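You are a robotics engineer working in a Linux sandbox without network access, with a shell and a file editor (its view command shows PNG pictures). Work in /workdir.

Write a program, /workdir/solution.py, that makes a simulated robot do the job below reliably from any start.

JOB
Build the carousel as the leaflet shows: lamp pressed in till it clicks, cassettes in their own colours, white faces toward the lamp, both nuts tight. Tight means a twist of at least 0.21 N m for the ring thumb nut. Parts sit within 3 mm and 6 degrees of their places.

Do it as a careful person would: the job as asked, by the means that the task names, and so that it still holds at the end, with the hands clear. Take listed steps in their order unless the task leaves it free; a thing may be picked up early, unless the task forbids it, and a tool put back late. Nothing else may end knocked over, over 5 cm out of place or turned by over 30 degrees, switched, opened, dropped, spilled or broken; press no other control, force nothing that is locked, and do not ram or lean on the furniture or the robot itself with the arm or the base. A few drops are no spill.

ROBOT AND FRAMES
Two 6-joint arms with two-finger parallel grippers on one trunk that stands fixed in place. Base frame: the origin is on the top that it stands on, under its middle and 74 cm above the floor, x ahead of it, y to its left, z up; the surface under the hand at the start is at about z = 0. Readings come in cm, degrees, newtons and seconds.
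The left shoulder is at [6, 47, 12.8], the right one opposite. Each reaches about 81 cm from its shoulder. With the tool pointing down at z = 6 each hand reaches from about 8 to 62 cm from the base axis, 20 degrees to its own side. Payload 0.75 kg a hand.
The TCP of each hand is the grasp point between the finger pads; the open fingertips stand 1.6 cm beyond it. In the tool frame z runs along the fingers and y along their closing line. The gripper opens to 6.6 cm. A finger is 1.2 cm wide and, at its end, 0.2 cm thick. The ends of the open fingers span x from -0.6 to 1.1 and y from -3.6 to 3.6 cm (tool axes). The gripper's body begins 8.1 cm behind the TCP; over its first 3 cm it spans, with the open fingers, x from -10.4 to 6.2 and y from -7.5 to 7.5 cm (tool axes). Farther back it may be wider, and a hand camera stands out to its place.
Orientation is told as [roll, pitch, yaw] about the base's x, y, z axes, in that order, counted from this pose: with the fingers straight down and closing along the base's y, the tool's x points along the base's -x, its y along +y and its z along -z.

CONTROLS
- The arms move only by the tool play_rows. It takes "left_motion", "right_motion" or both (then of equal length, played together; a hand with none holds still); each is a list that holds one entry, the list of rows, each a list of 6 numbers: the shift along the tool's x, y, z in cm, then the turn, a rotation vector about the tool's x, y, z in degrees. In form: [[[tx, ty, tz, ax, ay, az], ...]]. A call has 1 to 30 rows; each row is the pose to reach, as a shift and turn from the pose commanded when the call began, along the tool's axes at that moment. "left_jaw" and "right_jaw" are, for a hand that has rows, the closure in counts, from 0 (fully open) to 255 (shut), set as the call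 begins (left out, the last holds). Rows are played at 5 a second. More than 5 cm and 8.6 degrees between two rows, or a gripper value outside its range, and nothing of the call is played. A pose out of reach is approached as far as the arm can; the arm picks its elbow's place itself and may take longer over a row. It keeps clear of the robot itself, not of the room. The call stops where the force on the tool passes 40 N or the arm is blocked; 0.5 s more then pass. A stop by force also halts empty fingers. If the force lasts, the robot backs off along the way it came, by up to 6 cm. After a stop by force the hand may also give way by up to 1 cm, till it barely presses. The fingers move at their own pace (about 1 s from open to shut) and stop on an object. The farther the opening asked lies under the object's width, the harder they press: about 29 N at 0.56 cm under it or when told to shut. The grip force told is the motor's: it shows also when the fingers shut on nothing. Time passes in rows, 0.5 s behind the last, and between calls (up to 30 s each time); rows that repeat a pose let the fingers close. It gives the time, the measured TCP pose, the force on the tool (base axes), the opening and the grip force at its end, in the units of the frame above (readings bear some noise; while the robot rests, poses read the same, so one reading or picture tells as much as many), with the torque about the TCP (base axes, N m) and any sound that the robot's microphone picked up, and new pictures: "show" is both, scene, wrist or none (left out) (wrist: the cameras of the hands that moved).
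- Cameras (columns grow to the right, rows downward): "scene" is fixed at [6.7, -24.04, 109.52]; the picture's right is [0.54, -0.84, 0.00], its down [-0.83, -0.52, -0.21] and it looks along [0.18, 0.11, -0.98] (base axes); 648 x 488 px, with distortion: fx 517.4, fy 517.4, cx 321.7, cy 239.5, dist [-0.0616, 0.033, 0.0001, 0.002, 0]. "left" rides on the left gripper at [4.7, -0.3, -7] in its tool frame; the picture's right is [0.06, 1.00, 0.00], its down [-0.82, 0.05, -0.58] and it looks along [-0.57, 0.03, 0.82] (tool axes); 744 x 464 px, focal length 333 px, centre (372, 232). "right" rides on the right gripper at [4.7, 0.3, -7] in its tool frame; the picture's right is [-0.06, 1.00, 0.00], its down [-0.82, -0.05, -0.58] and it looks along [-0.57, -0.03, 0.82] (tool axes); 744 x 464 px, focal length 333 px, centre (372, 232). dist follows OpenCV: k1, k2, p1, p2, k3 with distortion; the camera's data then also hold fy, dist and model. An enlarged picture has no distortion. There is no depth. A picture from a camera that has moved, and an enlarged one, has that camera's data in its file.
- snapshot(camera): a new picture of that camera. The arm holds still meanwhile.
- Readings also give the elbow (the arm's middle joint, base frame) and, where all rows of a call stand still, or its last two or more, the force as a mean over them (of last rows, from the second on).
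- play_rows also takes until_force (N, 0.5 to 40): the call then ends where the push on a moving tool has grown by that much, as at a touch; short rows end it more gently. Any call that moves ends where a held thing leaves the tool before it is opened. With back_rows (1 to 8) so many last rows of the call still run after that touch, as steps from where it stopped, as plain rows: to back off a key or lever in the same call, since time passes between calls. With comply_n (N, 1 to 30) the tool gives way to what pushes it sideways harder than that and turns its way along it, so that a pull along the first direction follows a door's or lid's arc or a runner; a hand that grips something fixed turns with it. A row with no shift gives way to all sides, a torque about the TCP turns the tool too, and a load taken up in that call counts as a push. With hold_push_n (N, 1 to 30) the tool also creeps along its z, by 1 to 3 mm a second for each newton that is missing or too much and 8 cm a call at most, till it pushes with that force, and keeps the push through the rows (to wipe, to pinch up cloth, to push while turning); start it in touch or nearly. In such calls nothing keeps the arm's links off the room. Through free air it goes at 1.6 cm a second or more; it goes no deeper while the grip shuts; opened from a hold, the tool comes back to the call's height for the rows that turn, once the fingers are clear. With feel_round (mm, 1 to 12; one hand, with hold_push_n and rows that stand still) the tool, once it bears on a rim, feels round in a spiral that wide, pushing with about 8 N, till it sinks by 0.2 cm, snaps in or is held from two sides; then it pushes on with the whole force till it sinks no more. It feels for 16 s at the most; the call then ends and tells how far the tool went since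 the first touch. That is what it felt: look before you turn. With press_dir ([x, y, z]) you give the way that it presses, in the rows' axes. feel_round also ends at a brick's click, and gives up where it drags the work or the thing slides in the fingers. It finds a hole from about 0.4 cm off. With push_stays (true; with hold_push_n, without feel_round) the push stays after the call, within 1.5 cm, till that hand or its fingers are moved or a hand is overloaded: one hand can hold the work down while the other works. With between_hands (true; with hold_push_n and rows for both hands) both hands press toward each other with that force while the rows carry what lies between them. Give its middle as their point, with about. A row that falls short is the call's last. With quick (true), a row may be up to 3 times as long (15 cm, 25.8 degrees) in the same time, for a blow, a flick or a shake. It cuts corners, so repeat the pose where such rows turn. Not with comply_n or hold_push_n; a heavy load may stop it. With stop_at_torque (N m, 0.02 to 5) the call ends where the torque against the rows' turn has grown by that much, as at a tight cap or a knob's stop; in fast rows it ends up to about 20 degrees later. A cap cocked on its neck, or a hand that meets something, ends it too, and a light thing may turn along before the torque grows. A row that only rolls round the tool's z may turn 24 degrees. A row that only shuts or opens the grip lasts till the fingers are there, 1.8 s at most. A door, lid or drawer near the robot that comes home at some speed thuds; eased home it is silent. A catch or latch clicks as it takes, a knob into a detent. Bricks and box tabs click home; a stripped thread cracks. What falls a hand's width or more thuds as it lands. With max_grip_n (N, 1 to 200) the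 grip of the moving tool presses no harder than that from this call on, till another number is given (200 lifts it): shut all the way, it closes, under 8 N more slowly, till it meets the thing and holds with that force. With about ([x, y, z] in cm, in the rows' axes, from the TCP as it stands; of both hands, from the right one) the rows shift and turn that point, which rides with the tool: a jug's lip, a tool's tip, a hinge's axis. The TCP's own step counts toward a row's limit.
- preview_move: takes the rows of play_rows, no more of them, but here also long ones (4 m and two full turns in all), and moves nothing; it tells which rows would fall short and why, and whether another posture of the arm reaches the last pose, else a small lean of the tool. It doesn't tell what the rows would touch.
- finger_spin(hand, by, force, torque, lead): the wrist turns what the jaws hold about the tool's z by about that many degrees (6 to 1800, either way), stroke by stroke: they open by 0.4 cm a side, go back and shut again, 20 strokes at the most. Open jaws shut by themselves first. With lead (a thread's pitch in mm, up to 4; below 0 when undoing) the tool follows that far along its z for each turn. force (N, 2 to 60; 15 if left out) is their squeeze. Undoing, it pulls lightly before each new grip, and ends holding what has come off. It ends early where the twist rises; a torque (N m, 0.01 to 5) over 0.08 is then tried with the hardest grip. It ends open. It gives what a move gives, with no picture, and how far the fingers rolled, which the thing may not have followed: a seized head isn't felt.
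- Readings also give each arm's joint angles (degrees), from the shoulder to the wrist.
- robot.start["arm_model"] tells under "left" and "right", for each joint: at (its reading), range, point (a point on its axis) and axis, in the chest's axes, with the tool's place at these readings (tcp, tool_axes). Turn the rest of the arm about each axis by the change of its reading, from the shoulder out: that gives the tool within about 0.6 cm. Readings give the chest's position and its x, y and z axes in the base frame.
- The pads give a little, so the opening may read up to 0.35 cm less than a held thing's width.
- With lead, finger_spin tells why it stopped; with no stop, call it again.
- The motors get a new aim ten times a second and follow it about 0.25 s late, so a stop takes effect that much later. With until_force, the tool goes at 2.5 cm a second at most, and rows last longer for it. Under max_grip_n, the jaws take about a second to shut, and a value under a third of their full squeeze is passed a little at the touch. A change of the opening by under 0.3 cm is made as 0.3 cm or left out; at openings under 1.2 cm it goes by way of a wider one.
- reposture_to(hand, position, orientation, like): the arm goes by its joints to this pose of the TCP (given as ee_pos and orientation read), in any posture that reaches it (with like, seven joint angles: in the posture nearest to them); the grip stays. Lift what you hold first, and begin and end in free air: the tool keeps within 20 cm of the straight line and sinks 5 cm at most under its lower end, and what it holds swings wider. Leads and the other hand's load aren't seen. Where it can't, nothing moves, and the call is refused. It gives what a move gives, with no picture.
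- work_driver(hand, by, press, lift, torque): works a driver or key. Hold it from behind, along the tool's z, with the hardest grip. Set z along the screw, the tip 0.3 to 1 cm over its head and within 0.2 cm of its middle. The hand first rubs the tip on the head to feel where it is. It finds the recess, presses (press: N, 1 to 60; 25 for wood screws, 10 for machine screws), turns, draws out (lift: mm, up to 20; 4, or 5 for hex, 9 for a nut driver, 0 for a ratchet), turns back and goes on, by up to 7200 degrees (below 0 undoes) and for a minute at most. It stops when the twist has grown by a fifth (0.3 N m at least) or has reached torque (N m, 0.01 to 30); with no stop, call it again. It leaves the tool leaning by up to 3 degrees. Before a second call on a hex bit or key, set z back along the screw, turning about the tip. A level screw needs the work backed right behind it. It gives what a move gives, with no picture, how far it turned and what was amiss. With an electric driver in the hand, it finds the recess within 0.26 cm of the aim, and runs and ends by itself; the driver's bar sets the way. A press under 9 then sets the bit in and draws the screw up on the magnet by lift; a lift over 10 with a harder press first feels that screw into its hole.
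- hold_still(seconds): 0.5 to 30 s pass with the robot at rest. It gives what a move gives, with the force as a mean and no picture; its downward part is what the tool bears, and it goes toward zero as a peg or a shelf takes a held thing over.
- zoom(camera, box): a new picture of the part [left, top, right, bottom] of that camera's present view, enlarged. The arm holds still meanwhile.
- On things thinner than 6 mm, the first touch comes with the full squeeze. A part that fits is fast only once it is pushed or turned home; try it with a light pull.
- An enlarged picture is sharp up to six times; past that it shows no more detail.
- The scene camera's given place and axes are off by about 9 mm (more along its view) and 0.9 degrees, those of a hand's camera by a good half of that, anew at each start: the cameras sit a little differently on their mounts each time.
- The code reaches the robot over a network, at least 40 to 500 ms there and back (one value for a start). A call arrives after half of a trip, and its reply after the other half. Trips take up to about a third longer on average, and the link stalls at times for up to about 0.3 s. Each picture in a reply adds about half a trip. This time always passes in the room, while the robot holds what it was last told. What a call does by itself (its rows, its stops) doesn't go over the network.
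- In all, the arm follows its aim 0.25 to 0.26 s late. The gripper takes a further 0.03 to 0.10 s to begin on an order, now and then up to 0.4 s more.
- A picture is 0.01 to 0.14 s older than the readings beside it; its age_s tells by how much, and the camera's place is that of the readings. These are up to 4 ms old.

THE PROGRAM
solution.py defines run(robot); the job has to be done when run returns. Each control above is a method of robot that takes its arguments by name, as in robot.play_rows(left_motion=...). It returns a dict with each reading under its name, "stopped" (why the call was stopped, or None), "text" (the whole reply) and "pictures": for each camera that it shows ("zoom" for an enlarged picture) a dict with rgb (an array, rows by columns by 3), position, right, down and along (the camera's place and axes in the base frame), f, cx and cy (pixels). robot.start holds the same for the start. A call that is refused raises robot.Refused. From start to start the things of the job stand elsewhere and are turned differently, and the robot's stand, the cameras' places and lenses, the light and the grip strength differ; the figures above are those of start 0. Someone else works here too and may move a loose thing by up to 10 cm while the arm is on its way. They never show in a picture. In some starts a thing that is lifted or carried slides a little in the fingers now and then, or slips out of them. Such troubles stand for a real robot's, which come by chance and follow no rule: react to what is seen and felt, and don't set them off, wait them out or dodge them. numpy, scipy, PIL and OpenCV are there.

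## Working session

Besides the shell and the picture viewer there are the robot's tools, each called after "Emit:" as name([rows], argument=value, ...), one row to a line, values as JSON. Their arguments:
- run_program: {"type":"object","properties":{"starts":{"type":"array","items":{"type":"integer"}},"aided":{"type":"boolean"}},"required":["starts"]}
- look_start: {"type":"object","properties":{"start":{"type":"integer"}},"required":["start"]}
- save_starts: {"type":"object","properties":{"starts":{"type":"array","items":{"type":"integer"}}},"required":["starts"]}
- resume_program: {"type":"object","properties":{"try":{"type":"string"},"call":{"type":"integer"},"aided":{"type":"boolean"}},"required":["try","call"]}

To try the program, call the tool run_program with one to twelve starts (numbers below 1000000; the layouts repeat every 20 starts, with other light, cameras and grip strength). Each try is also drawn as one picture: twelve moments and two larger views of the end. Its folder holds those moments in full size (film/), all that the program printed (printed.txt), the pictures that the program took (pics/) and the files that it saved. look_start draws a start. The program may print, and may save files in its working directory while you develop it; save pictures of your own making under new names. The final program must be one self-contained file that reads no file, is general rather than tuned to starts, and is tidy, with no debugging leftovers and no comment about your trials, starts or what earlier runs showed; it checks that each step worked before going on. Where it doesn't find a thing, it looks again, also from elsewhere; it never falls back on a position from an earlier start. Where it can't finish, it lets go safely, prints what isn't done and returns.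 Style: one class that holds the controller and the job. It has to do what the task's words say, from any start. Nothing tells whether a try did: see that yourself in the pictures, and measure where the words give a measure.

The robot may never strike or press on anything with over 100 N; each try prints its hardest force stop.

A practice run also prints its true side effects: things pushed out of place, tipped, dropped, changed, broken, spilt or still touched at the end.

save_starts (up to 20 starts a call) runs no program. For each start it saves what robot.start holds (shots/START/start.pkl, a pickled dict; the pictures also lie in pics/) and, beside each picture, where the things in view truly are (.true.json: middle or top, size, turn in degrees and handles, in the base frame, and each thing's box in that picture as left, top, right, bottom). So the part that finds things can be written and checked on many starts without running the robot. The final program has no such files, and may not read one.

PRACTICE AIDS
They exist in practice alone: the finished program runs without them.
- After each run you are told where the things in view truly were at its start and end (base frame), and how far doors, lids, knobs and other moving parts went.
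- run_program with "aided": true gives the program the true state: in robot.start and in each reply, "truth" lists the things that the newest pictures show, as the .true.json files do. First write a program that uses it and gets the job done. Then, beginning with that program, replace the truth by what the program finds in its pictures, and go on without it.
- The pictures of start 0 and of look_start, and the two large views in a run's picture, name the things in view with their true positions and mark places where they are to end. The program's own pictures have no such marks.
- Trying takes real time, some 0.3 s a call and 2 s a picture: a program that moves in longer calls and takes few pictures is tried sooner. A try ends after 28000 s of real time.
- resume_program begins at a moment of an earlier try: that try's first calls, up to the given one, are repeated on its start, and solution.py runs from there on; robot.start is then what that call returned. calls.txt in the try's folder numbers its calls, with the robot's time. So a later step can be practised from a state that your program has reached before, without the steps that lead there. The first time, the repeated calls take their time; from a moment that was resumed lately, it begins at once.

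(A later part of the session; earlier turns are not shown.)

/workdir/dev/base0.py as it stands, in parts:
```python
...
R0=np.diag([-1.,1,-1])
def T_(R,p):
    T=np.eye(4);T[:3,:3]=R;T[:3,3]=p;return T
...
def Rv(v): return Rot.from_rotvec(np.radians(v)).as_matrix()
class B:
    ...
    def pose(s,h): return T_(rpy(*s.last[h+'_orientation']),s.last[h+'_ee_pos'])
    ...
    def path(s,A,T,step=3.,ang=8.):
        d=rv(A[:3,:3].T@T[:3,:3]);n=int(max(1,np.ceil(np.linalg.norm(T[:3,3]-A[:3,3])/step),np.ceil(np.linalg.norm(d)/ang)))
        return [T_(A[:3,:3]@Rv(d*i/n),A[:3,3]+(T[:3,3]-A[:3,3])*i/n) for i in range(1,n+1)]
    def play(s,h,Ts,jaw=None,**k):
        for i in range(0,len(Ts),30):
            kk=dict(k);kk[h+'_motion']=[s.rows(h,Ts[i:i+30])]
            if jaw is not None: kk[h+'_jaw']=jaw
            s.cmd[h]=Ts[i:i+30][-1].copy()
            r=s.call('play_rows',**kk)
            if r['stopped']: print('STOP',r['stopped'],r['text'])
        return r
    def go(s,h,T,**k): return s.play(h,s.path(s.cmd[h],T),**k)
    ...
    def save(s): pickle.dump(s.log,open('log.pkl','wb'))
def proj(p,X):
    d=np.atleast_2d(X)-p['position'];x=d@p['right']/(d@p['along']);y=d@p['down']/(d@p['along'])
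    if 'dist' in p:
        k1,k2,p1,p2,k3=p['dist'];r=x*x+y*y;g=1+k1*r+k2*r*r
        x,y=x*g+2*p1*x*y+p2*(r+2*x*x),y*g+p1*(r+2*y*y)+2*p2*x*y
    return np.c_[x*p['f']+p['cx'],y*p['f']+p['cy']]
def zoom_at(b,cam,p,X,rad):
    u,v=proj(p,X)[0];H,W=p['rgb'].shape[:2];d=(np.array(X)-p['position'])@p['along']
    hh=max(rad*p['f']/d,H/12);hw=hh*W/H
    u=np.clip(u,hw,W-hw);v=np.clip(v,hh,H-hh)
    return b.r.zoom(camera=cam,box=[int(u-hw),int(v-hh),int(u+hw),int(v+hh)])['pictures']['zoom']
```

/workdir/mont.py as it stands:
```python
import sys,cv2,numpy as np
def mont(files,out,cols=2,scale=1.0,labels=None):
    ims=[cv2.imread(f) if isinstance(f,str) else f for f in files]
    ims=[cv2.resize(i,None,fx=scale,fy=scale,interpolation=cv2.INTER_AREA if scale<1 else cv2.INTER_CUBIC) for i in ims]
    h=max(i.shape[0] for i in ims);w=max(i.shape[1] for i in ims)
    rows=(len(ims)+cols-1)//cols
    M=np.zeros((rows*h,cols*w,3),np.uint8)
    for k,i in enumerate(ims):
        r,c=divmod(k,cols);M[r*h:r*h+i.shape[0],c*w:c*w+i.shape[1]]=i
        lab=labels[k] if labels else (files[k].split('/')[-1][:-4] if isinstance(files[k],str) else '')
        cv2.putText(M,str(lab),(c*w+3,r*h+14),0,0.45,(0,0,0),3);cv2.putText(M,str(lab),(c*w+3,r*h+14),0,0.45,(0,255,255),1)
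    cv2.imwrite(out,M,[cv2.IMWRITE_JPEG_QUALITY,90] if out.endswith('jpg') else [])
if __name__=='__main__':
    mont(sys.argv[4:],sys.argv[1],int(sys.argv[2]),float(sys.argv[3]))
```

View /workdir/v/a.jpg

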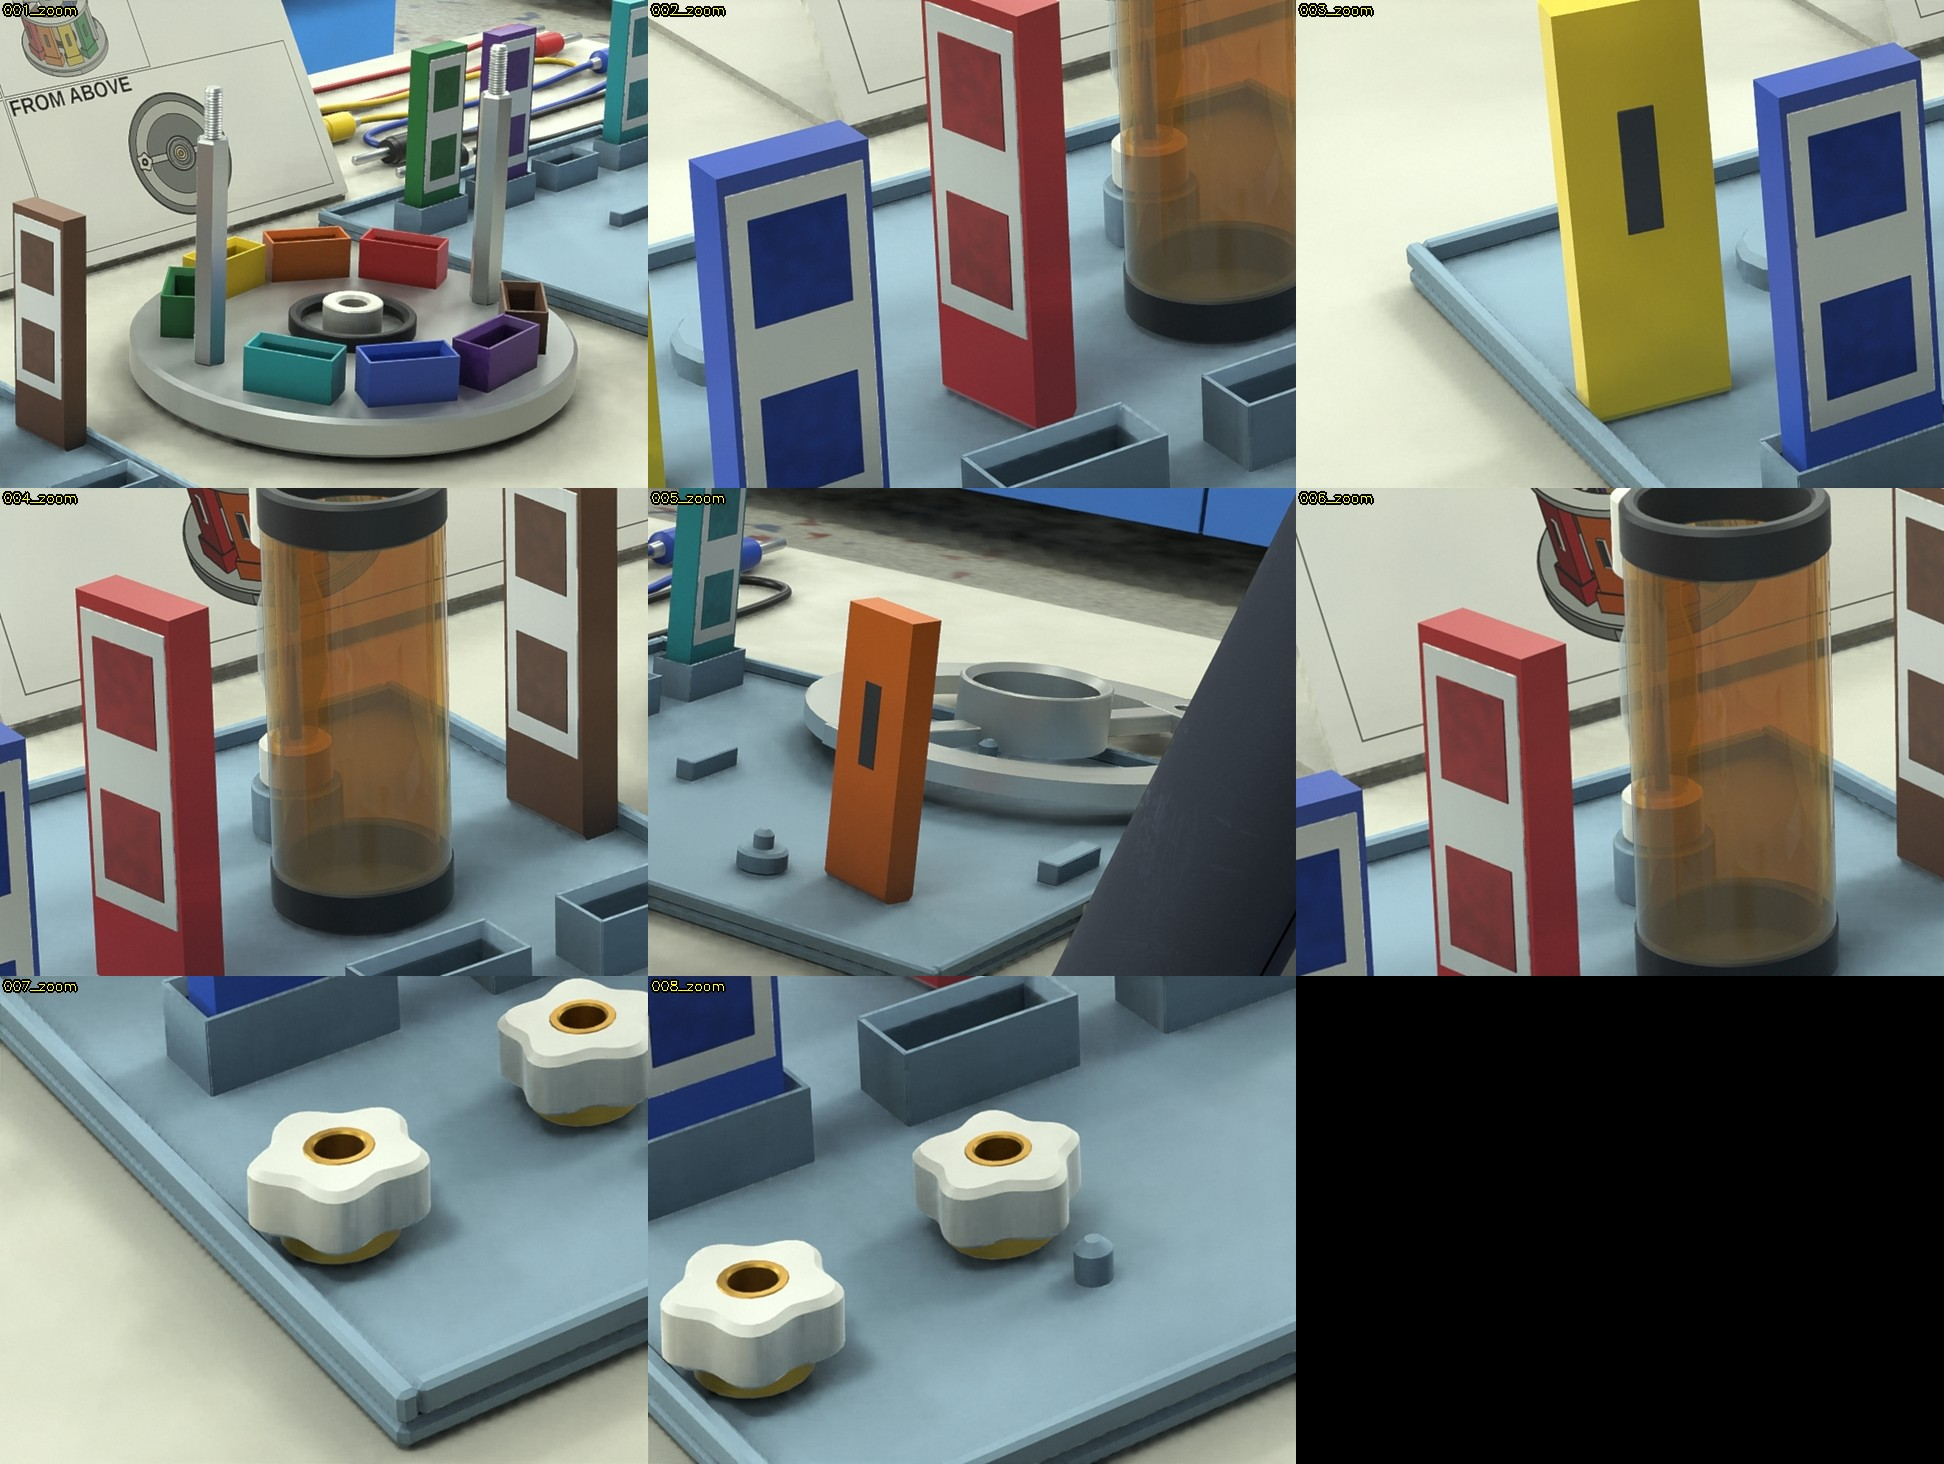

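```bash
cd /workdir; cat dev/base0.py - > solution.py <<'E'
def run(robot):
    b=B(robot);h='right';out=[]
    tr={t['name']:t for t in robot.start['truth']}
    c=np.array(tr['carousel base']['centre']);c[2]=2
    p=robot.start['pictures']['scene']
    def rec(tag,h,p): out.append(dict(tag=tag,hand=h,pic=p,pose=b.pose(h),q=b.last[h+'_joint angles'],cmd=b.cmd[h].copy(),w=b.last[h+'_width']))
    rec('scene_base',h,zoom_at(b,'scene',p,c,11))
    rec('scene_ring',h,zoom_at(b,'scene',p,tr['carousel top ring']['centre'],10))
    def view(h,X,yaw,tilt,dist,tag,rad=None,off=22):
        R=Rv([0,0,yaw])@Rv([0,-tilt,0])@R0
        d=R@np.array([-np.sin(np.radians(off)),0,np.cos(np.radians(off))])
        T=T_(R,np.array(X)-dist*d-R@[4.7,0,-7])
        r=b.go(h,T);r=b.play(h,[T],show='wrist');pp=r['pictures'][h];rec(tag,h,pp)
        if rad: rec(tag+'_z',h,zoom_at(b,h,pp,X,rad))
    b.go(h,T_(R0,[30,-50,26]))
    rc=tr['carousel top ring']['centre']
    view(h,rc,0,0,30,'ring',10);view(h,rc,90,0,30,'ring',10);view(h,rc,180-1,0,30,'ring',10);view(h,rc,90,0,30,'ring')
    for yaw in (90,45,0,-45,-90,-45,0,45,90,135,180,215,180):
        view(h,c,yaw,0,30,'base',10 if yaw%90==0 else None)
    view(h,c,90,0,30,'base')
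    for yaw,tilt,d in((50,20,30),(50,35,30),(50,45,28),(0,30,28),(50,-10,30),(50,0,38),(50,0,30)):
        view(h,c,yaw,tilt,d,'base',9)
    b.go(h,T_(R0,[25,-50,28]))
    h='left'
    L=np.array(tr['arc lamp']['centre'])
    view(h,L,-60,0,24,'lamp',7)
    view(h,L,-60,20,26,'lamp',7,off=35)
    view(h,L,-80,20,26,'lamp',7,off=35)
    pickle.dump(out,open('z.pkl','wb'));b.save()
E
```

```text
(no output)
```

Emit:
run_program(starts=[11], aided=true)

```text
start 11: the program ran to its end; ended at 112 s after 80 calls; force stops 0; side effects: none; picture: runs/005_start11/film.png
truly, at the start (base frame, cm): carousel base middle [27.4, -21.0, 7.2], turned 94.0 degrees; red strip cassette middle [36.7, 4.5, 5.5], turned 112.0 degrees; orange strip cassette middle [44.8, -51.0, 5.5], turned -90.0 degrees; yellow strip cassette middle [29.6, 15.3, 5.5], turned 82.0 degrees; green strip cassette middle [47.7, -40.6, 5.5], turned -93.0 degrees; teal strip cassette middle [46.2, -59.7, 5.5], turned 6.0 degrees; blue strip cassette middle [24.1, 8.8, 5.5], turned -111.0 degrees; purple strip cassette middle [44.8, -45.0, 5.5], turned -90.0 degrees; brown strip cassette middle [26.1, 18.1, 5.5], turned 114.0 degrees; filter sleeve middle [36.7, 16.6, 6.1], turned -174.0 degrees; carousel top ring middle [32.3, -46.3, 2.5], turned -100.0 degrees; arc lamp middle [40.9, 1.0, 5.7], turned -96.0 degrees; ring thumb nut middle [23.5, 13.9, 1.4], turned -96.0 degrees; ring thumb nut middle [37.8, 9.9, 1.4], turned -150.0 degrees; lamp tray middle [33.1, 7.8, 1.1], turned -96.0 degrees; black dosing tube middle [53.2, -63.1, 0.3]
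truly, at the end (base frame, cm): carousel base middle [27.4, -21.0, 7.2], turned 94.0 degrees; red strip cassette middle [36.7, 4.5, 5.5], turned 112.0 degrees; orange strip cassette middle [44.8, -51.0, 5.5], turned -90.0 degrees; yellow strip cassette middle [29.6, 15.3, 5.5], turned 82.0 degrees; green strip cassette middle [47.7, -40.6, 5.5], turned -93.0 degrees; teal strip cassette middle [46.2, -59.7, 5.5], turned 6.0 degrees; blue strip cassette middle [24.1, 8.8, 5.5], turned -111.0 degrees; purple strip cassette middle [44.8, -45.0, 5.5], turned -90.0 degrees; brown strip cassette middle [26.1, 18.1, 5.5], turned 114.0 degrees; filter sleeve middle [36.7, 16.6, 6.1], turned -174.0 degrees; carousel top ring middle [32.3, -46.3, 2.5], turned -100.0 degrees; arc lamp middle [40.9, 1.0, 5.7], turned -96.0 degrees; ring thumb nut middle [23.5, 13.9, 1.4], turned -96.0 degrees; ring thumb nut middle [37.8, 9.9, 1.4], turned -150.0 degrees; lamp tray middle [33.1, 7.8, 1.1], turned -96.0 degrees; teal test t-shirt middle [50.0, 35.6, 2.8], its own corners (two of the hem, then the upper outer ends) [[56.3, 33.8, 0.2], [53.4, 42.5, 0.2], [50.4, 45.2, 0.1], [54.4, 27.4, 0.1]], the middle of its top edge [40.0, 37.7, 0.2], 20% lying open
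```

```bash
cd /workdir; rm -f v/a.jpg; R=$(ls -d runs/* | tail -1); python3 - <<E
import pickle,numpy as np
from mont import mont
o=pickle.load(open('$R/z.pkl','rb'))
print([(i,x['tag']) for i,x in enumerate(o)])
ids=[0,1,3,10,31,33,44,46,48][:9]
ids=[i for i in ids if i<len(o)]
mont([o[i]['pic']['rgb'][:,:,::-1] for i in ids],'v/a.jpg',3,0.9,labels=ids)
E
```

```text
[(0, 'scene_base'), (1, 'scene_ring'), (2, 'ring'), (3, 'ring_z'), (4, 'ring'), (5, 'ring_z'), (6, 'ring'), (7, 'ring_z'), (8, 'ring'), (9, 'base'), (10, 'base_z'), (11, 'base'), (12, 'base'), (13, 'base_z'), (14, 'base'), (15, 'base'), (16, 'base_z'), (17, 'base'), (18, 'base'), (19, 'base_z'), (20, 'base'), (21, 'base'), (22, 'base_z'), (23, 'base'), (24, 'base'), (25, 'base_z'), (26, 'base'), (27, 'base'), (28, 'base_z'), (29, 'base'), (30, 'base'), (31, 'base_z'), (32, 'base'), (33, 'base_z'), (34, 'base'), (35, 'base_z'), (36, 'base'), (37, 'base_z'), (38, 'base'), (39, 'base_z'), (40, 'base'), (41, 'base_z'), (42, 'base'), (43, 'base_z'), (44, 'lamp'), (45, 'lamp_z'), (46, 'lamp'), (47, 'lamp_z'), (48, 'lamp'), (49, 'lamp_z')]
```

View /workdir/v/a.jpg

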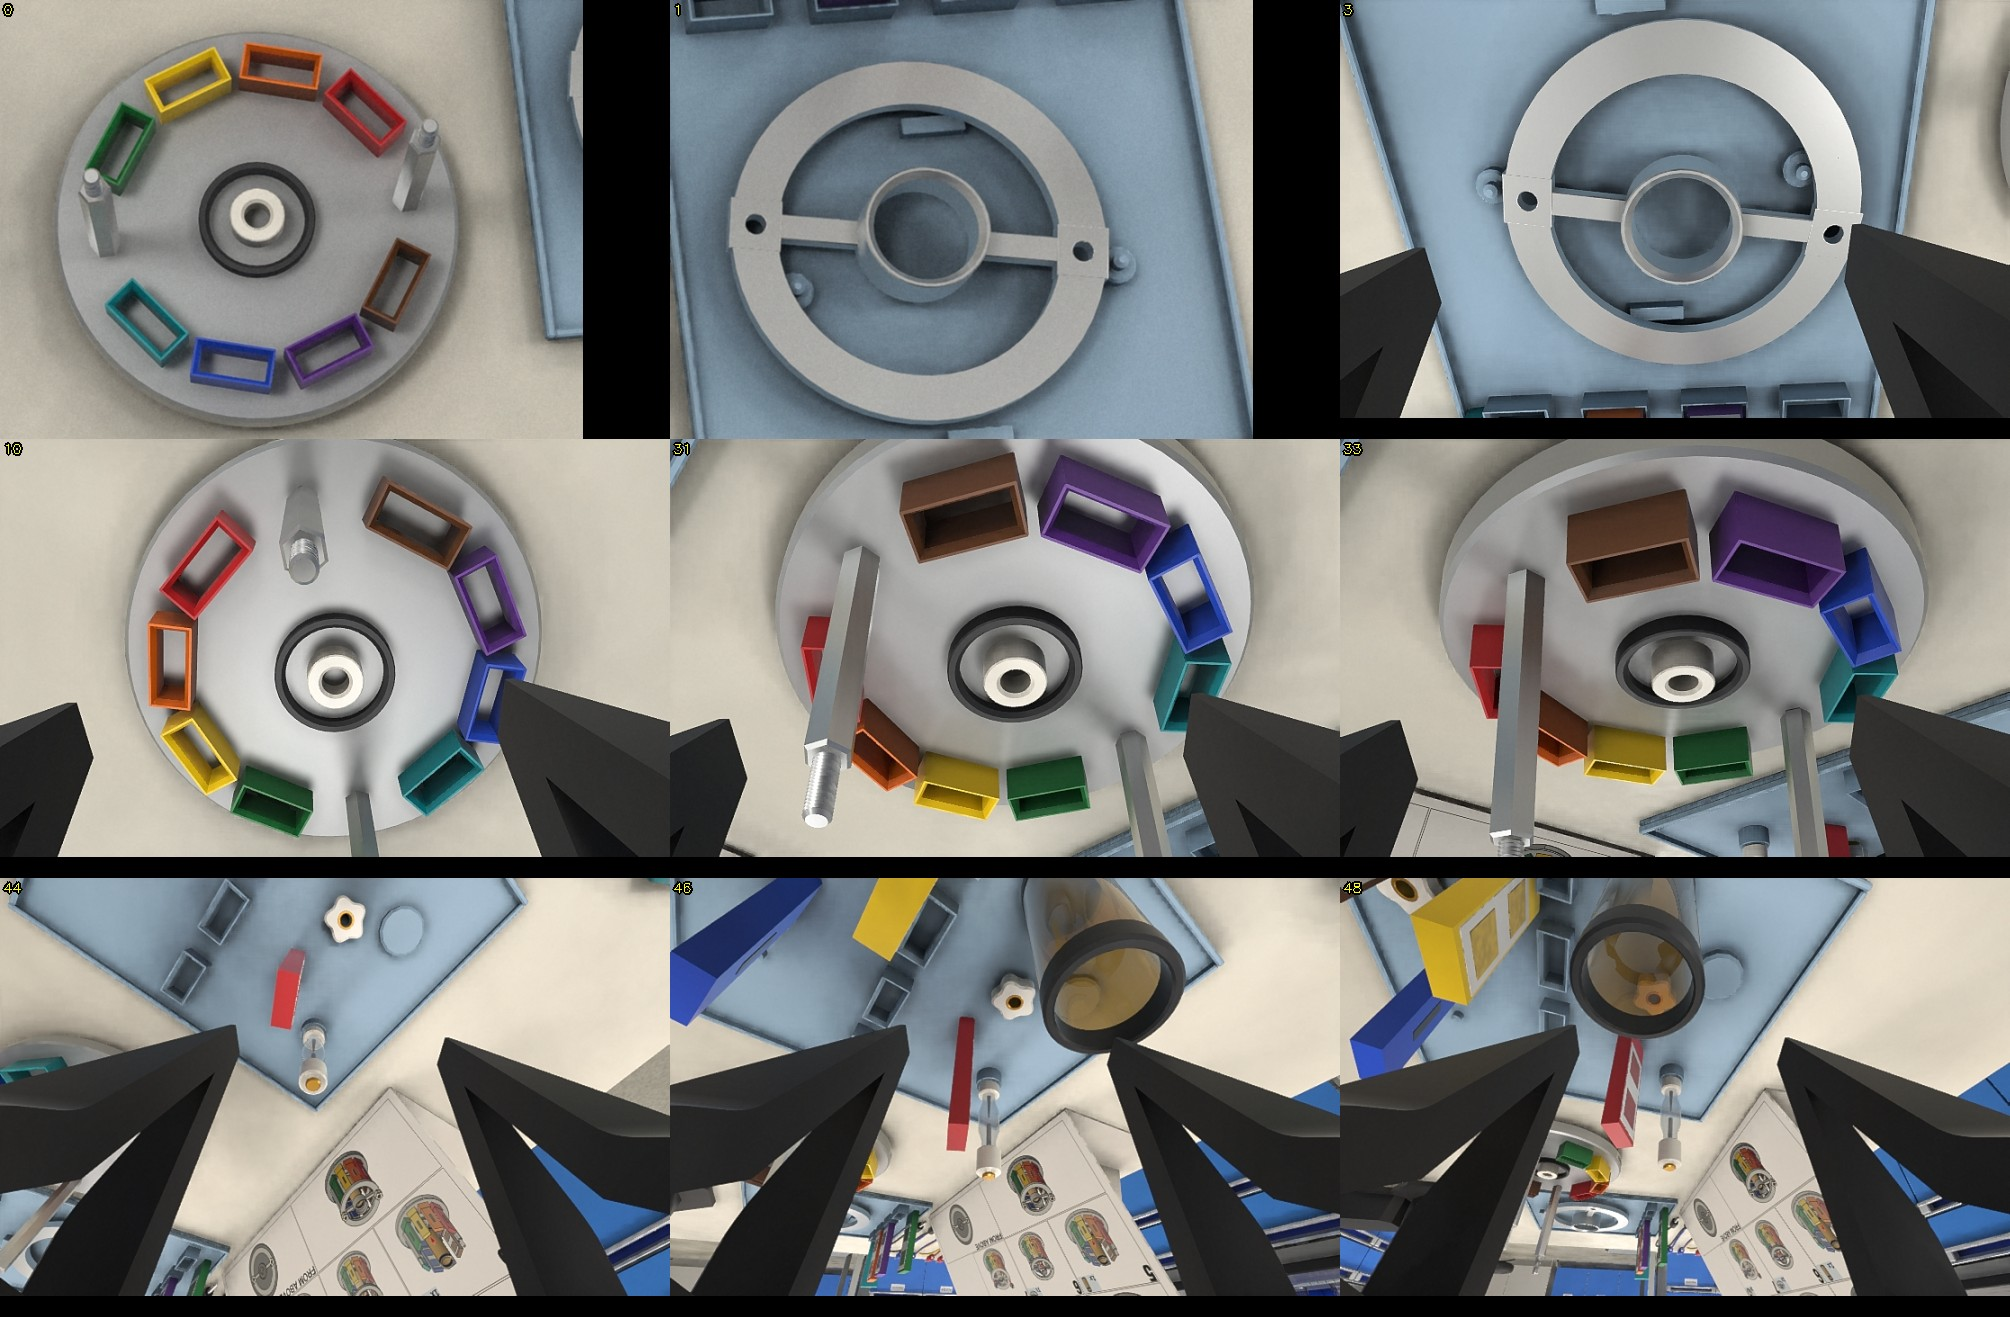

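```bash
cd /workdir
cat > dev/p1_math.py <<'E'
"""Build the light carousel: lamp, eight cassettes, filter sleeve, top ring and two thumb nuts.

Lengths are in cm, angles in degrees; poses are 4 x 4 matrices.
"""
import cv2
import numpy as np
from scipy.spatial.transform import Rotation

# ---------------------------------------------------------------- poses

DOWN = np.diag([-1.0, 1.0, -1.0])


def pose(rot=np.eye(3), pos=(0, 0, 0)):
    out = np.eye(4)
    out[:3, :3], out[:3, 3] = rot, pos
    return out


def shift(x=0.0, y=0.0, z=0.0):
    return pose(pos=(x, y, z))


def rot(vector):
    return cv2.Rodrigues(np.radians(np.asarray(vector, float)))[0]


def turn(x=0.0, y=0.0, z=0.0):
    return pose(rot((x, y, z)))


def rotvec(matrix):
    return np.degrees(Rotation.from_matrix(matrix[:3, :3]).as_rotvec())


def inv(T):
    return pose(T[:3, :3].T, -T[:3, :3].T @ T[:3, 3])


def apply(T, points):
    return np.asarray(points, float) @ T[:3, :3].T + T[:3, 3]


def nudge(T, step):
    """T shifted by step[:3] and turned about its own origin by step[3:], along the outer axes."""
    return pose(rot(step[3:]) @ T[:3, :3], T[:3, 3] + step[:3])


def gap(A, B):
    """The step that nudges pose B to pose A."""
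    return np.r_[A[:3, 3] - B[:3, 3], rotvec(A[:3, :3] @ B[:3, :3].T)]


def norm(v):
    return np.linalg.norm(v, axis=-1)


def unit(v):
    return v / np.maximum(norm(v), 1e-9)[..., None]


def wrap(angle, period=360.0):
    return (angle + period / 2) % period - period / 2


def heading(v):
    return float(np.degrees(np.arctan2(v[1], v[0])))


def lean(T):
    """The angle between a pose's z and the vertical."""
    return float(np.degrees(np.arccos(np.clip(T[2, 2], -1, 1))))


def ramp(x, low, high):
    return np.clip((x - low) / (high - low), 0, 1)
E
cat > dev/colstat.py <<'E'
import pickle,json,numpy as np,cv2,sys
sys.path.insert(0,'dev')
from p1_math import *
from base0 import proj
# colours of slot rims and of cassettes in the start pictures
import matplotlib
E
python3 -c "import matplotlib" ; python3 - <<'E'
import pickle,numpy as np,cv2
o=pickle.load(open('runs/005_start11/z.pkl','rb'))
from mont import mont
ims=[o[47]['pic']['rgb'][::-1,::-1,::-1][40:464,250:500],o[49]['pic']['rgb'][::-1,::-1,::-1][40:464,250:500],o[33]['pic']['rgb'][::-1,::-1,::-1][40:464,200:450]]
mont(ims,'v/a.jpg',3,2)
E
```

```text
Traceback (most recent call last):
  File "<string>", line 1, in <module>
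    import matplotlib
ModuleNotFoundError: No module named 'matplotlib'
```

View /workdir/v/a.jpg

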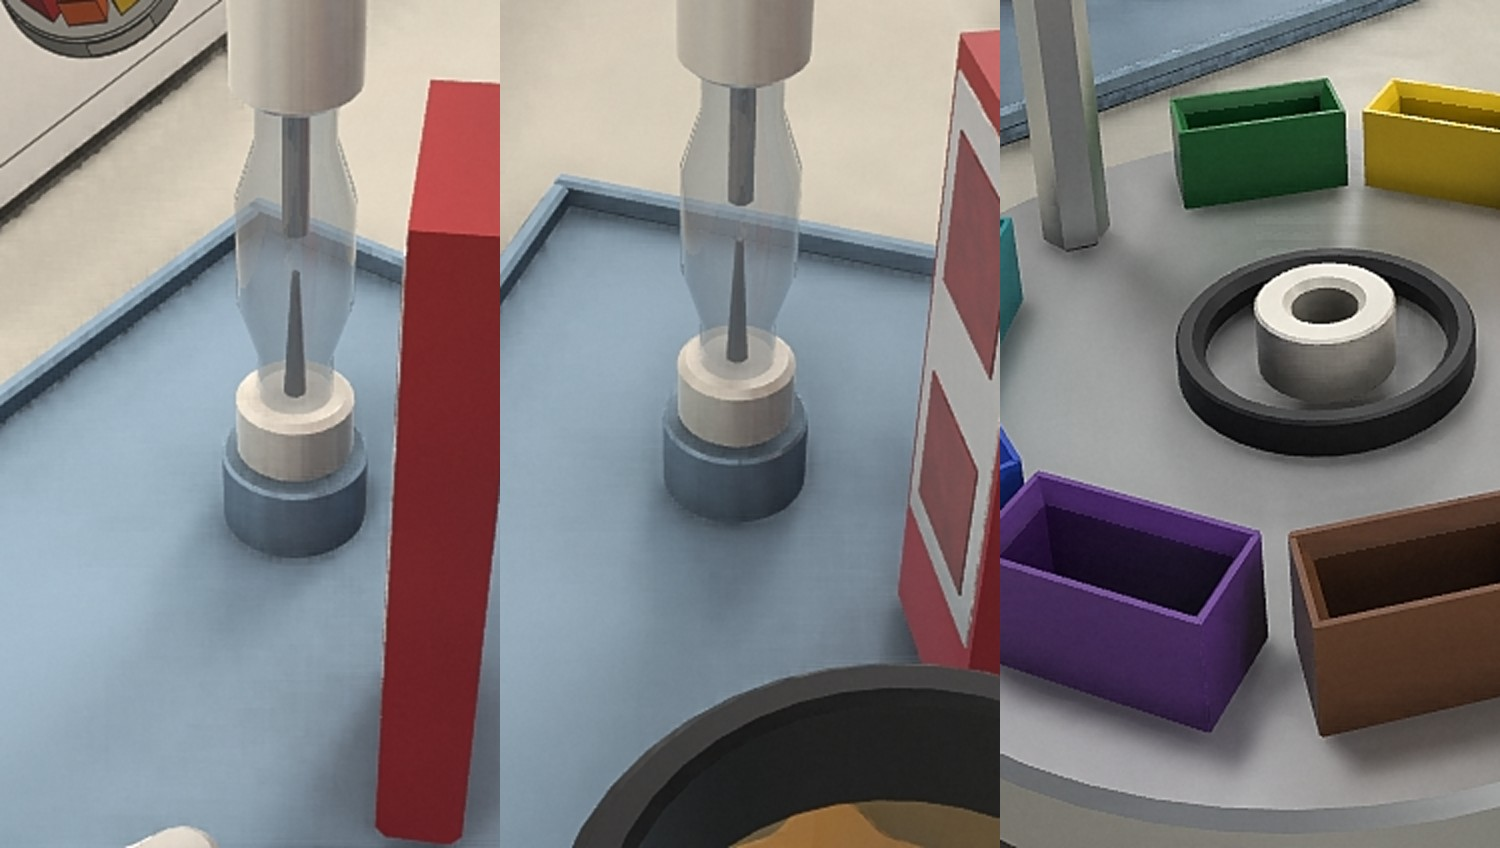

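```bash
cd /workdir; rm dev/colstat.py; cat > dev/p2_shape.py <<'E'


# ---------------------------------------------------------------- models of the things

class Shape:
    """A rigid thing as solids, which hide what is behind them, and as edges to look for."""

    def __init__(self, spacing=0.25):
        self.spacing = spacing
        self.boxes, self.tubes, self.walls = [], [], []
        self.points, self.ways = np.zeros((0, 3)), np.zeros((0, 3))

    def edge(self, points, ways):
        self.points, self.ways = np.r_[self.points, points], np.r_[self.ways, ways]

    def line_samples(self, a, b):
        a, b = np.asarray(a, float), np.asarray(b, float)
        n = max(2, int(norm(b - a) / self.spacing))
        return a + np.outer((np.arange(n) + 0.7) / (n + 0.4), b - a), np.tile(unit(b - a), (n, 1))

    def line(self, a, b):
        self.edge(*self.line_samples(a, b))

    def loop(self, corners):
        for a, b in zip(corners, np.roll(corners, -1, 0)):
            self.line(a, b)

    def circle(self, radius, z, at=(0, 0)):
        a = np.linspace(0, 2 * np.pi, max(16, int(2 * np.pi * radius / self.spacing)), endpoint=False)
        c, s, zero = np.cos(a), np.sin(a), 0 * a
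        self.edge(np.c_[at[0] + radius * c, at[1] + radius * s, zero + z], np.c_[-s, c, zero])

    def box(self, stuff, low, high, frame=np.eye(4), edges=True):
        self.boxes.append((inv(frame), np.array(low, float), np.array(high, float), stuff))
        if edges:
            foot, top = (apply(frame, rectangle(low, high, z)) for z in (low[2], high[2]))
            self.loop(foot)
            self.loop(top)
            for a, b in zip(foot, top):
                self.line(a, b)

    def tube(self, stuff, radius, z0, z1, bore=0.0, at=(0, 0), rims=(0, 1), sides=True):
        self.tubes.append((np.array(at, float), radius, bore, z0, z1, stuff))
        for k in rims:
            self.circle(radius, (z0, z1)[k], at)
        if sides:
            self.walls.append((np.array(at, float), radius, z0, z1))

    def edges(self, eye):
        """Points on the edges and their directions, with the round walls' outlines as seen from the eye."""
        points, ways = [self.points], [self.ways]
        for at, radius, z0, z1 in self.walls:
            away = eye[:2] - at
            if norm(away) > 1.3 * radius:
                for side in (-1, 1):
                    a = np.arctan2(away[1], away[0]) + side * np.arccos(radius / norm(away))
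                    p = at + radius * np.array([np.cos(a), np.sin(a)])
                    for store, new in zip((points, ways), self.line_samples([*p, z0], [*p, z1])):
                        store.append(new)
        return np.concatenate(points), np.concatenate(ways)

    def cast(self, eye, rays):
        """How far along each ray the first solid lies, and what it is made of."""
        depth, made_of = np.full(len(rays), np.inf), np.zeros(len(rays), int)

        def keep(enter, leave, stuff):
            hit = (enter < leave) & (enter > 0) & (enter < depth)
            depth[hit], made_of[hit] = enter[hit], STUFFS.index(stuff)

        with np.errstate(all="ignore"):
            for local, low, high, stuff in self.boxes:
                e, d = apply(local, eye)[:, None], local[:3, :3] @ rays.T
                a, b = (low[:, None] - e) / d, (high[:, None] - e) / d
                keep(np.minimum(a, b).max(0), np.maximum(a, b).min(0), stuff)
            dd = (rays[:, :2] ** 2).sum(1)
            for at, radius, bore, z0, z1, stuff in self.tubes:
                e = eye[:2] - at
                middle = -(rays[:, :2] @ e) / dd
                miss = e @ e / dd - middle ** 2
                half = np.sqrt(radius ** 2 / dd - miss)
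                a, b = (z0 - eye[2]) / rays[:, 2], (z1 - eye[2]) / rays[:, 2]
                enter = np.maximum(np.minimum(a, b), middle - half)
                leave = np.minimum(np.maximum(a, b), middle + half)
                if bore:
                    half = np.sqrt(bore ** 2 / dd - miss)
                    enter = np.where(np.abs(enter - middle) < half, middle + half, enter)
                keep(enter, leave, stuff)
        return depth, made_of


def rectangle(low, high, z):
    return np.array([[low[0], low[1], z], [high[0], low[1], z], [high[0], high[1], z], [low[0], high[1], z]])


HUES = {"brown": 19, "purple": 272, "blue": 229, "teal": 183, "green": 134, "yellow": 51, "orange": 24, "red": 356}
STUFFS = ["unknown", "grey", "white", "black", "brass", "amber", *HUES]
SLOT_ANGLES = {"teal": 36, "blue": 72, "purple": 108, "brown": 144,
               "green": -36, "yellow": -72, "orange": -108, "red": -144}
E
cat > dev/p3_vision.py <<'E'


# ---------------------------------------------------------------- pictures and fitting

class View:
    """A picture without distortion; `pose` is the camera's (x right, y down, z along the view)."""

    def __init__(self, picture):
        rgb = np.ascontiguousarray(picture["rgb"])
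        self.f, self.centre = picture["f"], np.array([picture["cx"], picture["cy"]]) - 0.5
        if picture.get("dist") is not None:
            K = np.array([[self.f, 0, self.centre[0]], [0, picture.get("fy", self.f), self.centre[1]], [0, 0, 1]])
            plain = K.copy()
            plain[1, 1] = self.f
            rgb = cv2.undistort(rgb, K, np.array(picture["dist"], float), None, plain)
        self.rgb = rgb.astype(np.float32)
        self.size = np.array(rgb.shape[1::-1])
        axes = np.c_[picture["right"], picture["down"], picture["along"]]
        self.pose = pose(Rotation.from_matrix(axes).as_matrix(), picture["position"])
        self.tint = np.ones(3, np.float32)
        self.hidden = None
        self.maps = {}

    def pixels(self, points):
        local = apply(inv(self.pose), points)
        return self.f * local[..., :2] / np.maximum(local[..., 2:], 0.1) + self.centre

    def rays(self, pixels):
        flat = (np.asarray(pixels, float) - self.centre) / self.f
        return unit(np.concatenate([flat, np.ones_like(flat[..., :1])], -1)) @ self.pose[:3, :3].T

    def on_plane(self, pixels, z):
        rays, eye = self.rays(pixels), self.pose[:3, 3]
        return eye + rays * ((z - eye[2]) / np.minimum(rays[..., 2], -1e-3))[..., None]

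    def shows(self, pixels, margin=1):
        inside = ((pixels >= margin) & (pixels <= self.size - 1 - margin)).all(-1)
        if self.hidden is not None:
            inside &= ~self.at(self.hidden, pixels)
        return inside

    def at(self, image, pixels):
        index = np.clip(np.rint(pixels), 0, self.size - 1).astype(int)
        return image[index[..., 1], index[..., 0]]

    def likeness(self, stuff):
        """For each pixel, from 0 to 1, how much it looks like that stuff."""
        if "hsv" not in self.maps:
            smooth = cv2.GaussianBlur(self.rgb, (0, 0), 0.8) / self.tint
            self.maps["hsv"] = cv2.split(cv2.cvtColor(smooth / 255, cv2.COLOR_RGB2HSV))
        if stuff not in self.maps:
            self.maps[stuff] = likeness(stuff, *self.maps["hsv"]).astype(np.float32)
        return self.maps[stuff]


def likeness(stuff, hue, sat, val):
    def hue_near(centre, width):
        return ramp(np.abs(wrap(hue - centre)), 1.6 * width, width) * ramp(val, 0.05, 0.10)

    if stuff == "black":
        return ramp(val, 0.45, 0.28)
    if stuff == "white":
        return ramp(sat, 0.30, 0.18) * ramp(val, 0.25, 0.40)
    if stuff == "grey":
        return ramp(sat, 0.35, 0.20)
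    if stuff == "brass":
        return hue_near(40, 14) * ramp(sat, 0.35, 0.5)
    if stuff == "amber":
        return hue_near(32, 14) * ramp(sat, 0.15, 0.3)
    width, low = {"brown": (11, 0.25), "orange": (10, 0.4), "red": (10, 0.3), "yellow": (10, 0.35), "green": (22, 0.2),
                  "teal": (11, 0.3), "blue": (10, 0.35), "purple": (17, 0.2)}[stuff]
    return hue_near(HUES[stuff], width) * ramp(sat, low, low + 0.15)


def sample(image, pixels):
    pixels = pixels.astype(np.float32)
    return cv2.remap(image, pixels[..., 0], pixels[..., 1], cv2.INTER_LINEAR, borderMode=cv2.BORDER_REPLICATE)


class Edges:
    """A model's visible edge points in one view, each with the picture's edges across it."""

    def __init__(self, view, shape, T, reach, others=(), most=900):
        self.view = view
        eye = view.pose[:3, 3]
        points, ways = shape.edges(apply(inv(T), eye))
        world = apply(T, points)
        pixels = view.pixels(world)
        along = view.pixels(world + 0.01 * ways @ T[:3, :3].T) - pixels
        far = norm(world - eye)
        keep = view.shows(pixels, 3) & (norm(along) * far / view.f > 0.001)
        keep = np.flatnonzero(keep)
        if len(keep):
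            own = shape.cast(apply(inv(T), eye), unit(world[keep] - eye) @ T[:3, :3])[0]
            keep = keep[own > far[keep] - 0.12]
        keep = keep[np.linspace(0, len(keep) - 1, min(most, len(keep))).astype(int)]
        along = unit(along[keep])
        across = along[:, ::-1] * [-1, 1]
        stuffs, clear = [], np.ones(len(keep), bool)
        for side in (-1.5, 1.5):
            rays = view.rays(pixels[keep] + side * across)
            depth, made_of = shape.cast(apply(inv(T), eye), rays @ T[:3, :3])
            for other, place in others:
                nearer = other.cast(apply(inv(place), eye), rays @ place[:3, :3])[0]
                clear &= nearer > far[keep] - 0.1
                made_of[nearer < depth] = 0
            stuffs.append(made_of)
        keep, along = keep[clear], along[clear]
        self.points, self.pixels, self.across = points[keep], pixels[keep], across[clear]
        self.stuffs = np.array(stuffs)[:, clear]
        if len(keep):
            self.scan(along, int(np.ceil(reach)))

    def scan(self, along, reach):
        view, pad = self.view, 3
        steps = np.arange(-reach - pad, reach + pad + 1)
        line = self.pixels[:, None] + steps[:, None] * self.across[:, None]
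        colours = np.sqrt(sum(sample(view.rgb, line + k * along[:, None]) for k in (-2, -1, 0, 1, 2)) / 5 + 8)
        slope = norm(colours[:, 2:] - colours[:, :-2])
        before, here, after = slope[:, 1:-3], slope[:, 2:-2], slope[:, 3:-1]
        self.offsets = steps[pad:-pad] + np.clip((after - before) / np.maximum(4 * here - 2 * (before + after), 1e-6), -0.5, 0.5)
        strength = np.where((here >= before) & (here > after), here ** 2 / (here ** 2 + 0.8 ** 2) + 0.04 * here, 0)
        gate = np.ones_like(strength)
        sides = (np.s_[:-2 * pad], np.s_[2 * pad:])
        for k in (0, 1):
            for index in np.unique(self.stuffs[k]):
                if index:
                    rows = self.stuffs[k] == index
                    like = sample(view.likeness(STUFFS[index]), line[rows])
                    gate[rows] *= 0.03 + np.maximum(like[:, sides[k]], like[:, 1:-1][:, (np.s_[:-4], np.s_[4:])[k]])
                    if STUFFS[index] not in ("grey", "white"):
                        border = (self.stuffs[1 - k][rows] != index)[:, None]
                        gate[rows] *= np.where(border, 1 - 0.8 * like[:, sides[1 - k]], 1)
        self.strength = strength * gate * view.shows(line[:, pad:-pad])

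    def match(self, T, blur):
        """How far each point lies from its edge (pixels), how sure that is, and how it changes as T is nudged."""
        view = self.view
        arm = self.points @ T[:3, :3].T
        local = apply(inv(view.pose), arm + T[:3, 3])
        moved = ((view.pixels(arm + T[:3, 3]) - self.pixels) * self.across).sum(1)
        apart = self.offsets - moved[:, None]
        odds = self.strength * np.exp(-0.5 * (apart / blur) ** 2)
        total = odds.sum(1)
        miss = (odds * apart).sum(1) / (total + 1e-9)
        grad = np.c_[self.across, -(self.across * local[:, :2]).sum(1) / local[:, 2]] * view.f / local[:, 2:]
        grad = grad @ view.pose[:3, :3].T
        return miss, total / (total + 0.15), np.c_[grad, np.radians(np.cross(arm, grad))]


def fit(views, shape, start, spread, reach=12, others=(), expect=None):
    """Lay a model on the pictures' edges. `spread` is how far it may lie from `expect` (x, y, z, turns about them).

    Returns the pose, the share of its visible edges that were found, and the pose's uncertainty.
    """
    T, expect = start, start if expect is None else expect
    prior = np.diag(1 / np.asarray(spread, float) ** 2)
    blurs = [0.9, 0.9]
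    while blurs[0] < reach / 2.2:
        blurs.insert(0, blurs[0] * 1.8)
    for blur in blurs:
        sets = [Edges(v, shape, T, 3 * blur + 1, others, 900 if blur < 2 else 450) for v in views]
        sets = [s for s in sets if len(s.points)]
        if not sets:
            return start, 0.0, np.asarray(spread, float)
        for _ in range(5):
            miss, sure, slope = (np.concatenate(a) for a in zip(*(s.match(T, blur) for s in sets)))
            weight = sure / (1.5 * blur) ** 2
            info = slope.T @ (slope * weight[:, None]) + prior
            T = nudge(T, np.linalg.solve(info, slope.T @ (weight * miss) + prior @ gap(expect, T)))
    return T, float(np.mean(sure * (np.abs(miss) < 1.2))), np.sqrt(np.diag(np.linalg.inv(info)))
E
cat > dev/lib.py <<'E'
import os,pickle,sys,json,glob,time
_d=os.path.dirname(os.path.abspath(__file__))
sys.path.insert(0,os.path.dirname(_d))
for _f in sorted(glob.glob(_d+'/p[0-9]*.py')): exec(compile(open(_f).read(),_f,'exec'))
from mont import mont
np.set_printoptions(precision=2,suppress=True,linewidth=170)
def draw(view,items,scale=1,others=(),img=None):
    im=cv2.resize(view.rgb.astype(np.uint8)[:,:,::-1],None,fx=scale,fy=scale,interpolation=cv2.INTER_CUBIC) if img is None else img
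    for shape,T in items:
        e=Edges(view,shape,T,4,others,3000)
        if not len(e.points): continue
        m,s,_=e.match(T,0.9)
        for p,mm,ss in zip(e.pixels,m,s):
            q=(p+0.5)*scale-0.5
            cv2.circle(im,(int(q[0]*8),int(q[1]*8)),6,(0,255,0) if ss>0.5 and abs(mm)<1.2 else (255,0,255),-1,cv2.LINE_AA,3)
    return im
E
cat > dev/t_base.py <<'E'
from lib import *
from scipy.optimize import least_squares
o=pickle.load(open('runs/005_start11/z.pkl','rb'))
P0=dict(plate_z=1.6,slot_r=7.6,slot_l=2.0,slot_w=1.0,slot_z=3.5,ring_r=2.85,ring_z=2.3,sock_r=1.3,sock_z=3.1,plate_r=10.1)
def base(P):
    s=Shape(0.3)
    s.tube('grey',P['plate_r'],0,P['plate_z'],rims=(1,),sides=False)
    for c,a in SLOT_ANGLES.items():
        F=turn(z=a)@shift(P['slot_r'])
        s.box(c,(-P['slot_w'],-P['slot_l'],P['plate_z']),(P['slot_w'],P['slot_l'],P['slot_z']),F)
    s.tube('black',P['ring_r'],P['plate_z'],P['ring_z'],bore=2.35)
    s.tube('white',P['sock_r'],P['plate_z'],P['sock_z'],rims=(1,))
    for x in(-7.6,7.6): s.tube('grey',0.6,1.6,14.4,at=(x,0),rims=(),sides=False)
    return s
def init(v):
    A=[];B=[]
    for c,a in SLOT_ANGLES.items():
        if c in('brown','orange'): continue
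        X=apply(W@turn(z=a),[7.6,0,3]);u=v.pixels(X)
        m=(v.likeness(c)>0.6).astype(np.uint8);n,l,st,ce=cv2.connectedComponentsWithStats(m)
        sc=v.f/norm(X-v.pose[:3,3])
        k=[i for i in range(1,n) if st[i,4]>2.0*sc*sc and norm(ce[i]-u)<3.5*sc]
        if k: i=min(k,key=lambda i:norm(ce[i]-u));A.append(apply(turn(z=a),[7.6,0,2.7]));B.append(ce[i])
    f=lambda x:np.r_[(v.pixels(apply(nudge(W,x),A))-B).ravel()/sc/0.2,x/[2,2,1,3,3,5]]
    return nudge(W,least_squares(f,np.zeros(6),loss='soft_l1').x)
W=shift(27.4,-21,0)@turn(z=94)
if __name__=='__main__':
    S=base(P0);res=[];ims=[]
    for i,x in enumerate(o):
        if 'base' not in x['tag']: continue
        v=View(x['pic']);T=init(v);t=time.time()
        T,q,sd=fit([v],S,T,[2,2,2,5,5,5],reach=0.5*v.f/norm(W[:3,3]-v.pose[:3,3]))
        print(i,x['tag'],gap(T,W),round(q,2),round(time.time()-t,2));res.append((i,T))
        if i in(10,33,12,13): ims.append(draw(v,[(S,T)]))
    pickle.dump(res,open('dev/base_res.pkl','wb'));mont(ims,'v/a.jpg',2)
E
python3 dev/t_base.py
```

```text
0 scene_base [ 0.03  2.    1.02  1.71  0.26 -0.73] 0.46 0.06
9 base [ 0.17  1.28  0.33  1.59 -0.05  0.06] 0.63 0.04
10 base_z [0.15 1.26 0.34 1.14 0.43 0.24] 0.46 0.05
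11 base [ 0.08  0.79  0.16  1.67 -0.14 -0.11] 0.66 0.04
12 base [-0.18  0.39 -0.22  1.06 -1.89  0.11] 0.61 0.04
13 base_z [-0.32  0.43  0.13  1.78 -0.39  0.19] 0.47 0.05
14 base [-0.76  0.29 -0.07  1.93  0.7   0.26] 0.67 0.04
15 base [-1.05  0.6   0.    1.93  0.96  0.12] 0.69 0.04
16 base_z [-1.09  0.6   0.06  2.04  1.71 -0.1 ] 0.48 0.05
17 base [-0.78  0.26 -0.05  1.89  0.47  0.28] 0.68 0.04
18 base [-0.17  0.33 -0.23  1.03 -1.76  0.17] 0.61 0.04
19 base_z [-0.31  0.39  0.13  1.96 -0.43  0.23] 0.49 0.05
20 base [ 0.18  0.91 -0.05  1.88 -0.92 -0.11] 0.62 0.04
21 base [0.17 1.27 0.35 1.8  0.17 0.15] 0.64 0.04
22 base_z [0.17 1.27 0.32 1.12 0.41 0.22] 0.46 0.05
23 base [-0.09  1.5   0.32  1.84  0.9   0.43] 0.63 0.04
24 base [-0.71  1.44  0.08  1.63  1.34  0.25] 0.64 0.04
25 base_z [-0.64  1.42  0.27  1.97  0.87  0.22] 0.53 0.05
26 base [-0.95  1.14  0.1   1.84  0.91  0.17] 0.69 0.04
27 base [-0.74  1.38  0.04  1.41  1.55  0.25] 0.67 0.04
28 base_z [-0.63  1.4   0.25  1.97  0.89  0.16] 0.53 0.05
29 base [0.18 1.29 0.28 1.86 0.49 0.18] 0.62 0.04
30 base [ 0.3   0.87  0.42  1.62 -0.71 -0.16] 0.66 0.04
31 base_z [ 0.18  0.76  0.59  1.59 -0.19 -0.13] 0.45 0.06
32 base [ 0.19  0.74  0.56  1.47 -0.09 -0.03] 0.71 0.04
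33 base_z [ 0.31  0.79  0.52  1.71 -0.14 -0.04] 0.46 0.07
34 base [0.01 0.45 0.43 1.1  0.41 0.06] 0.67 0.04
35 base_z [0.04 0.46 0.44 1.15 0.45 0.17] 0.42 0.06
36 base [-0.52 -0.39 -0.44  0.34  0.87  0.13] 0.67 0.04
37 base_z [-0.68 -0.37 -0.29  0.4   1.25  0.1 ] 0.49 0.06
38 base [ 0.09  0.89 -0.05  1.53 -0.06  0.08] 0.61 0.04
39 base_z [0.09 0.91 0.16 2.52 0.53 0.22] 0.44 0.06
40 base [ 0.2   1.22  0.02  2.07 -1.64  0.13] 0.68 0.04
41 base_z [0.1  1.15 0.34 1.96 0.22 0.48] 0.45 0.07
42 base [ 0.12  0.9   0.17  2.04 -0.29 -0.07] 0.66 0.04
43 base_z [ 0.14  0.89  0.31  2.08 -0.58 -0.04] 0.43 0.06
```

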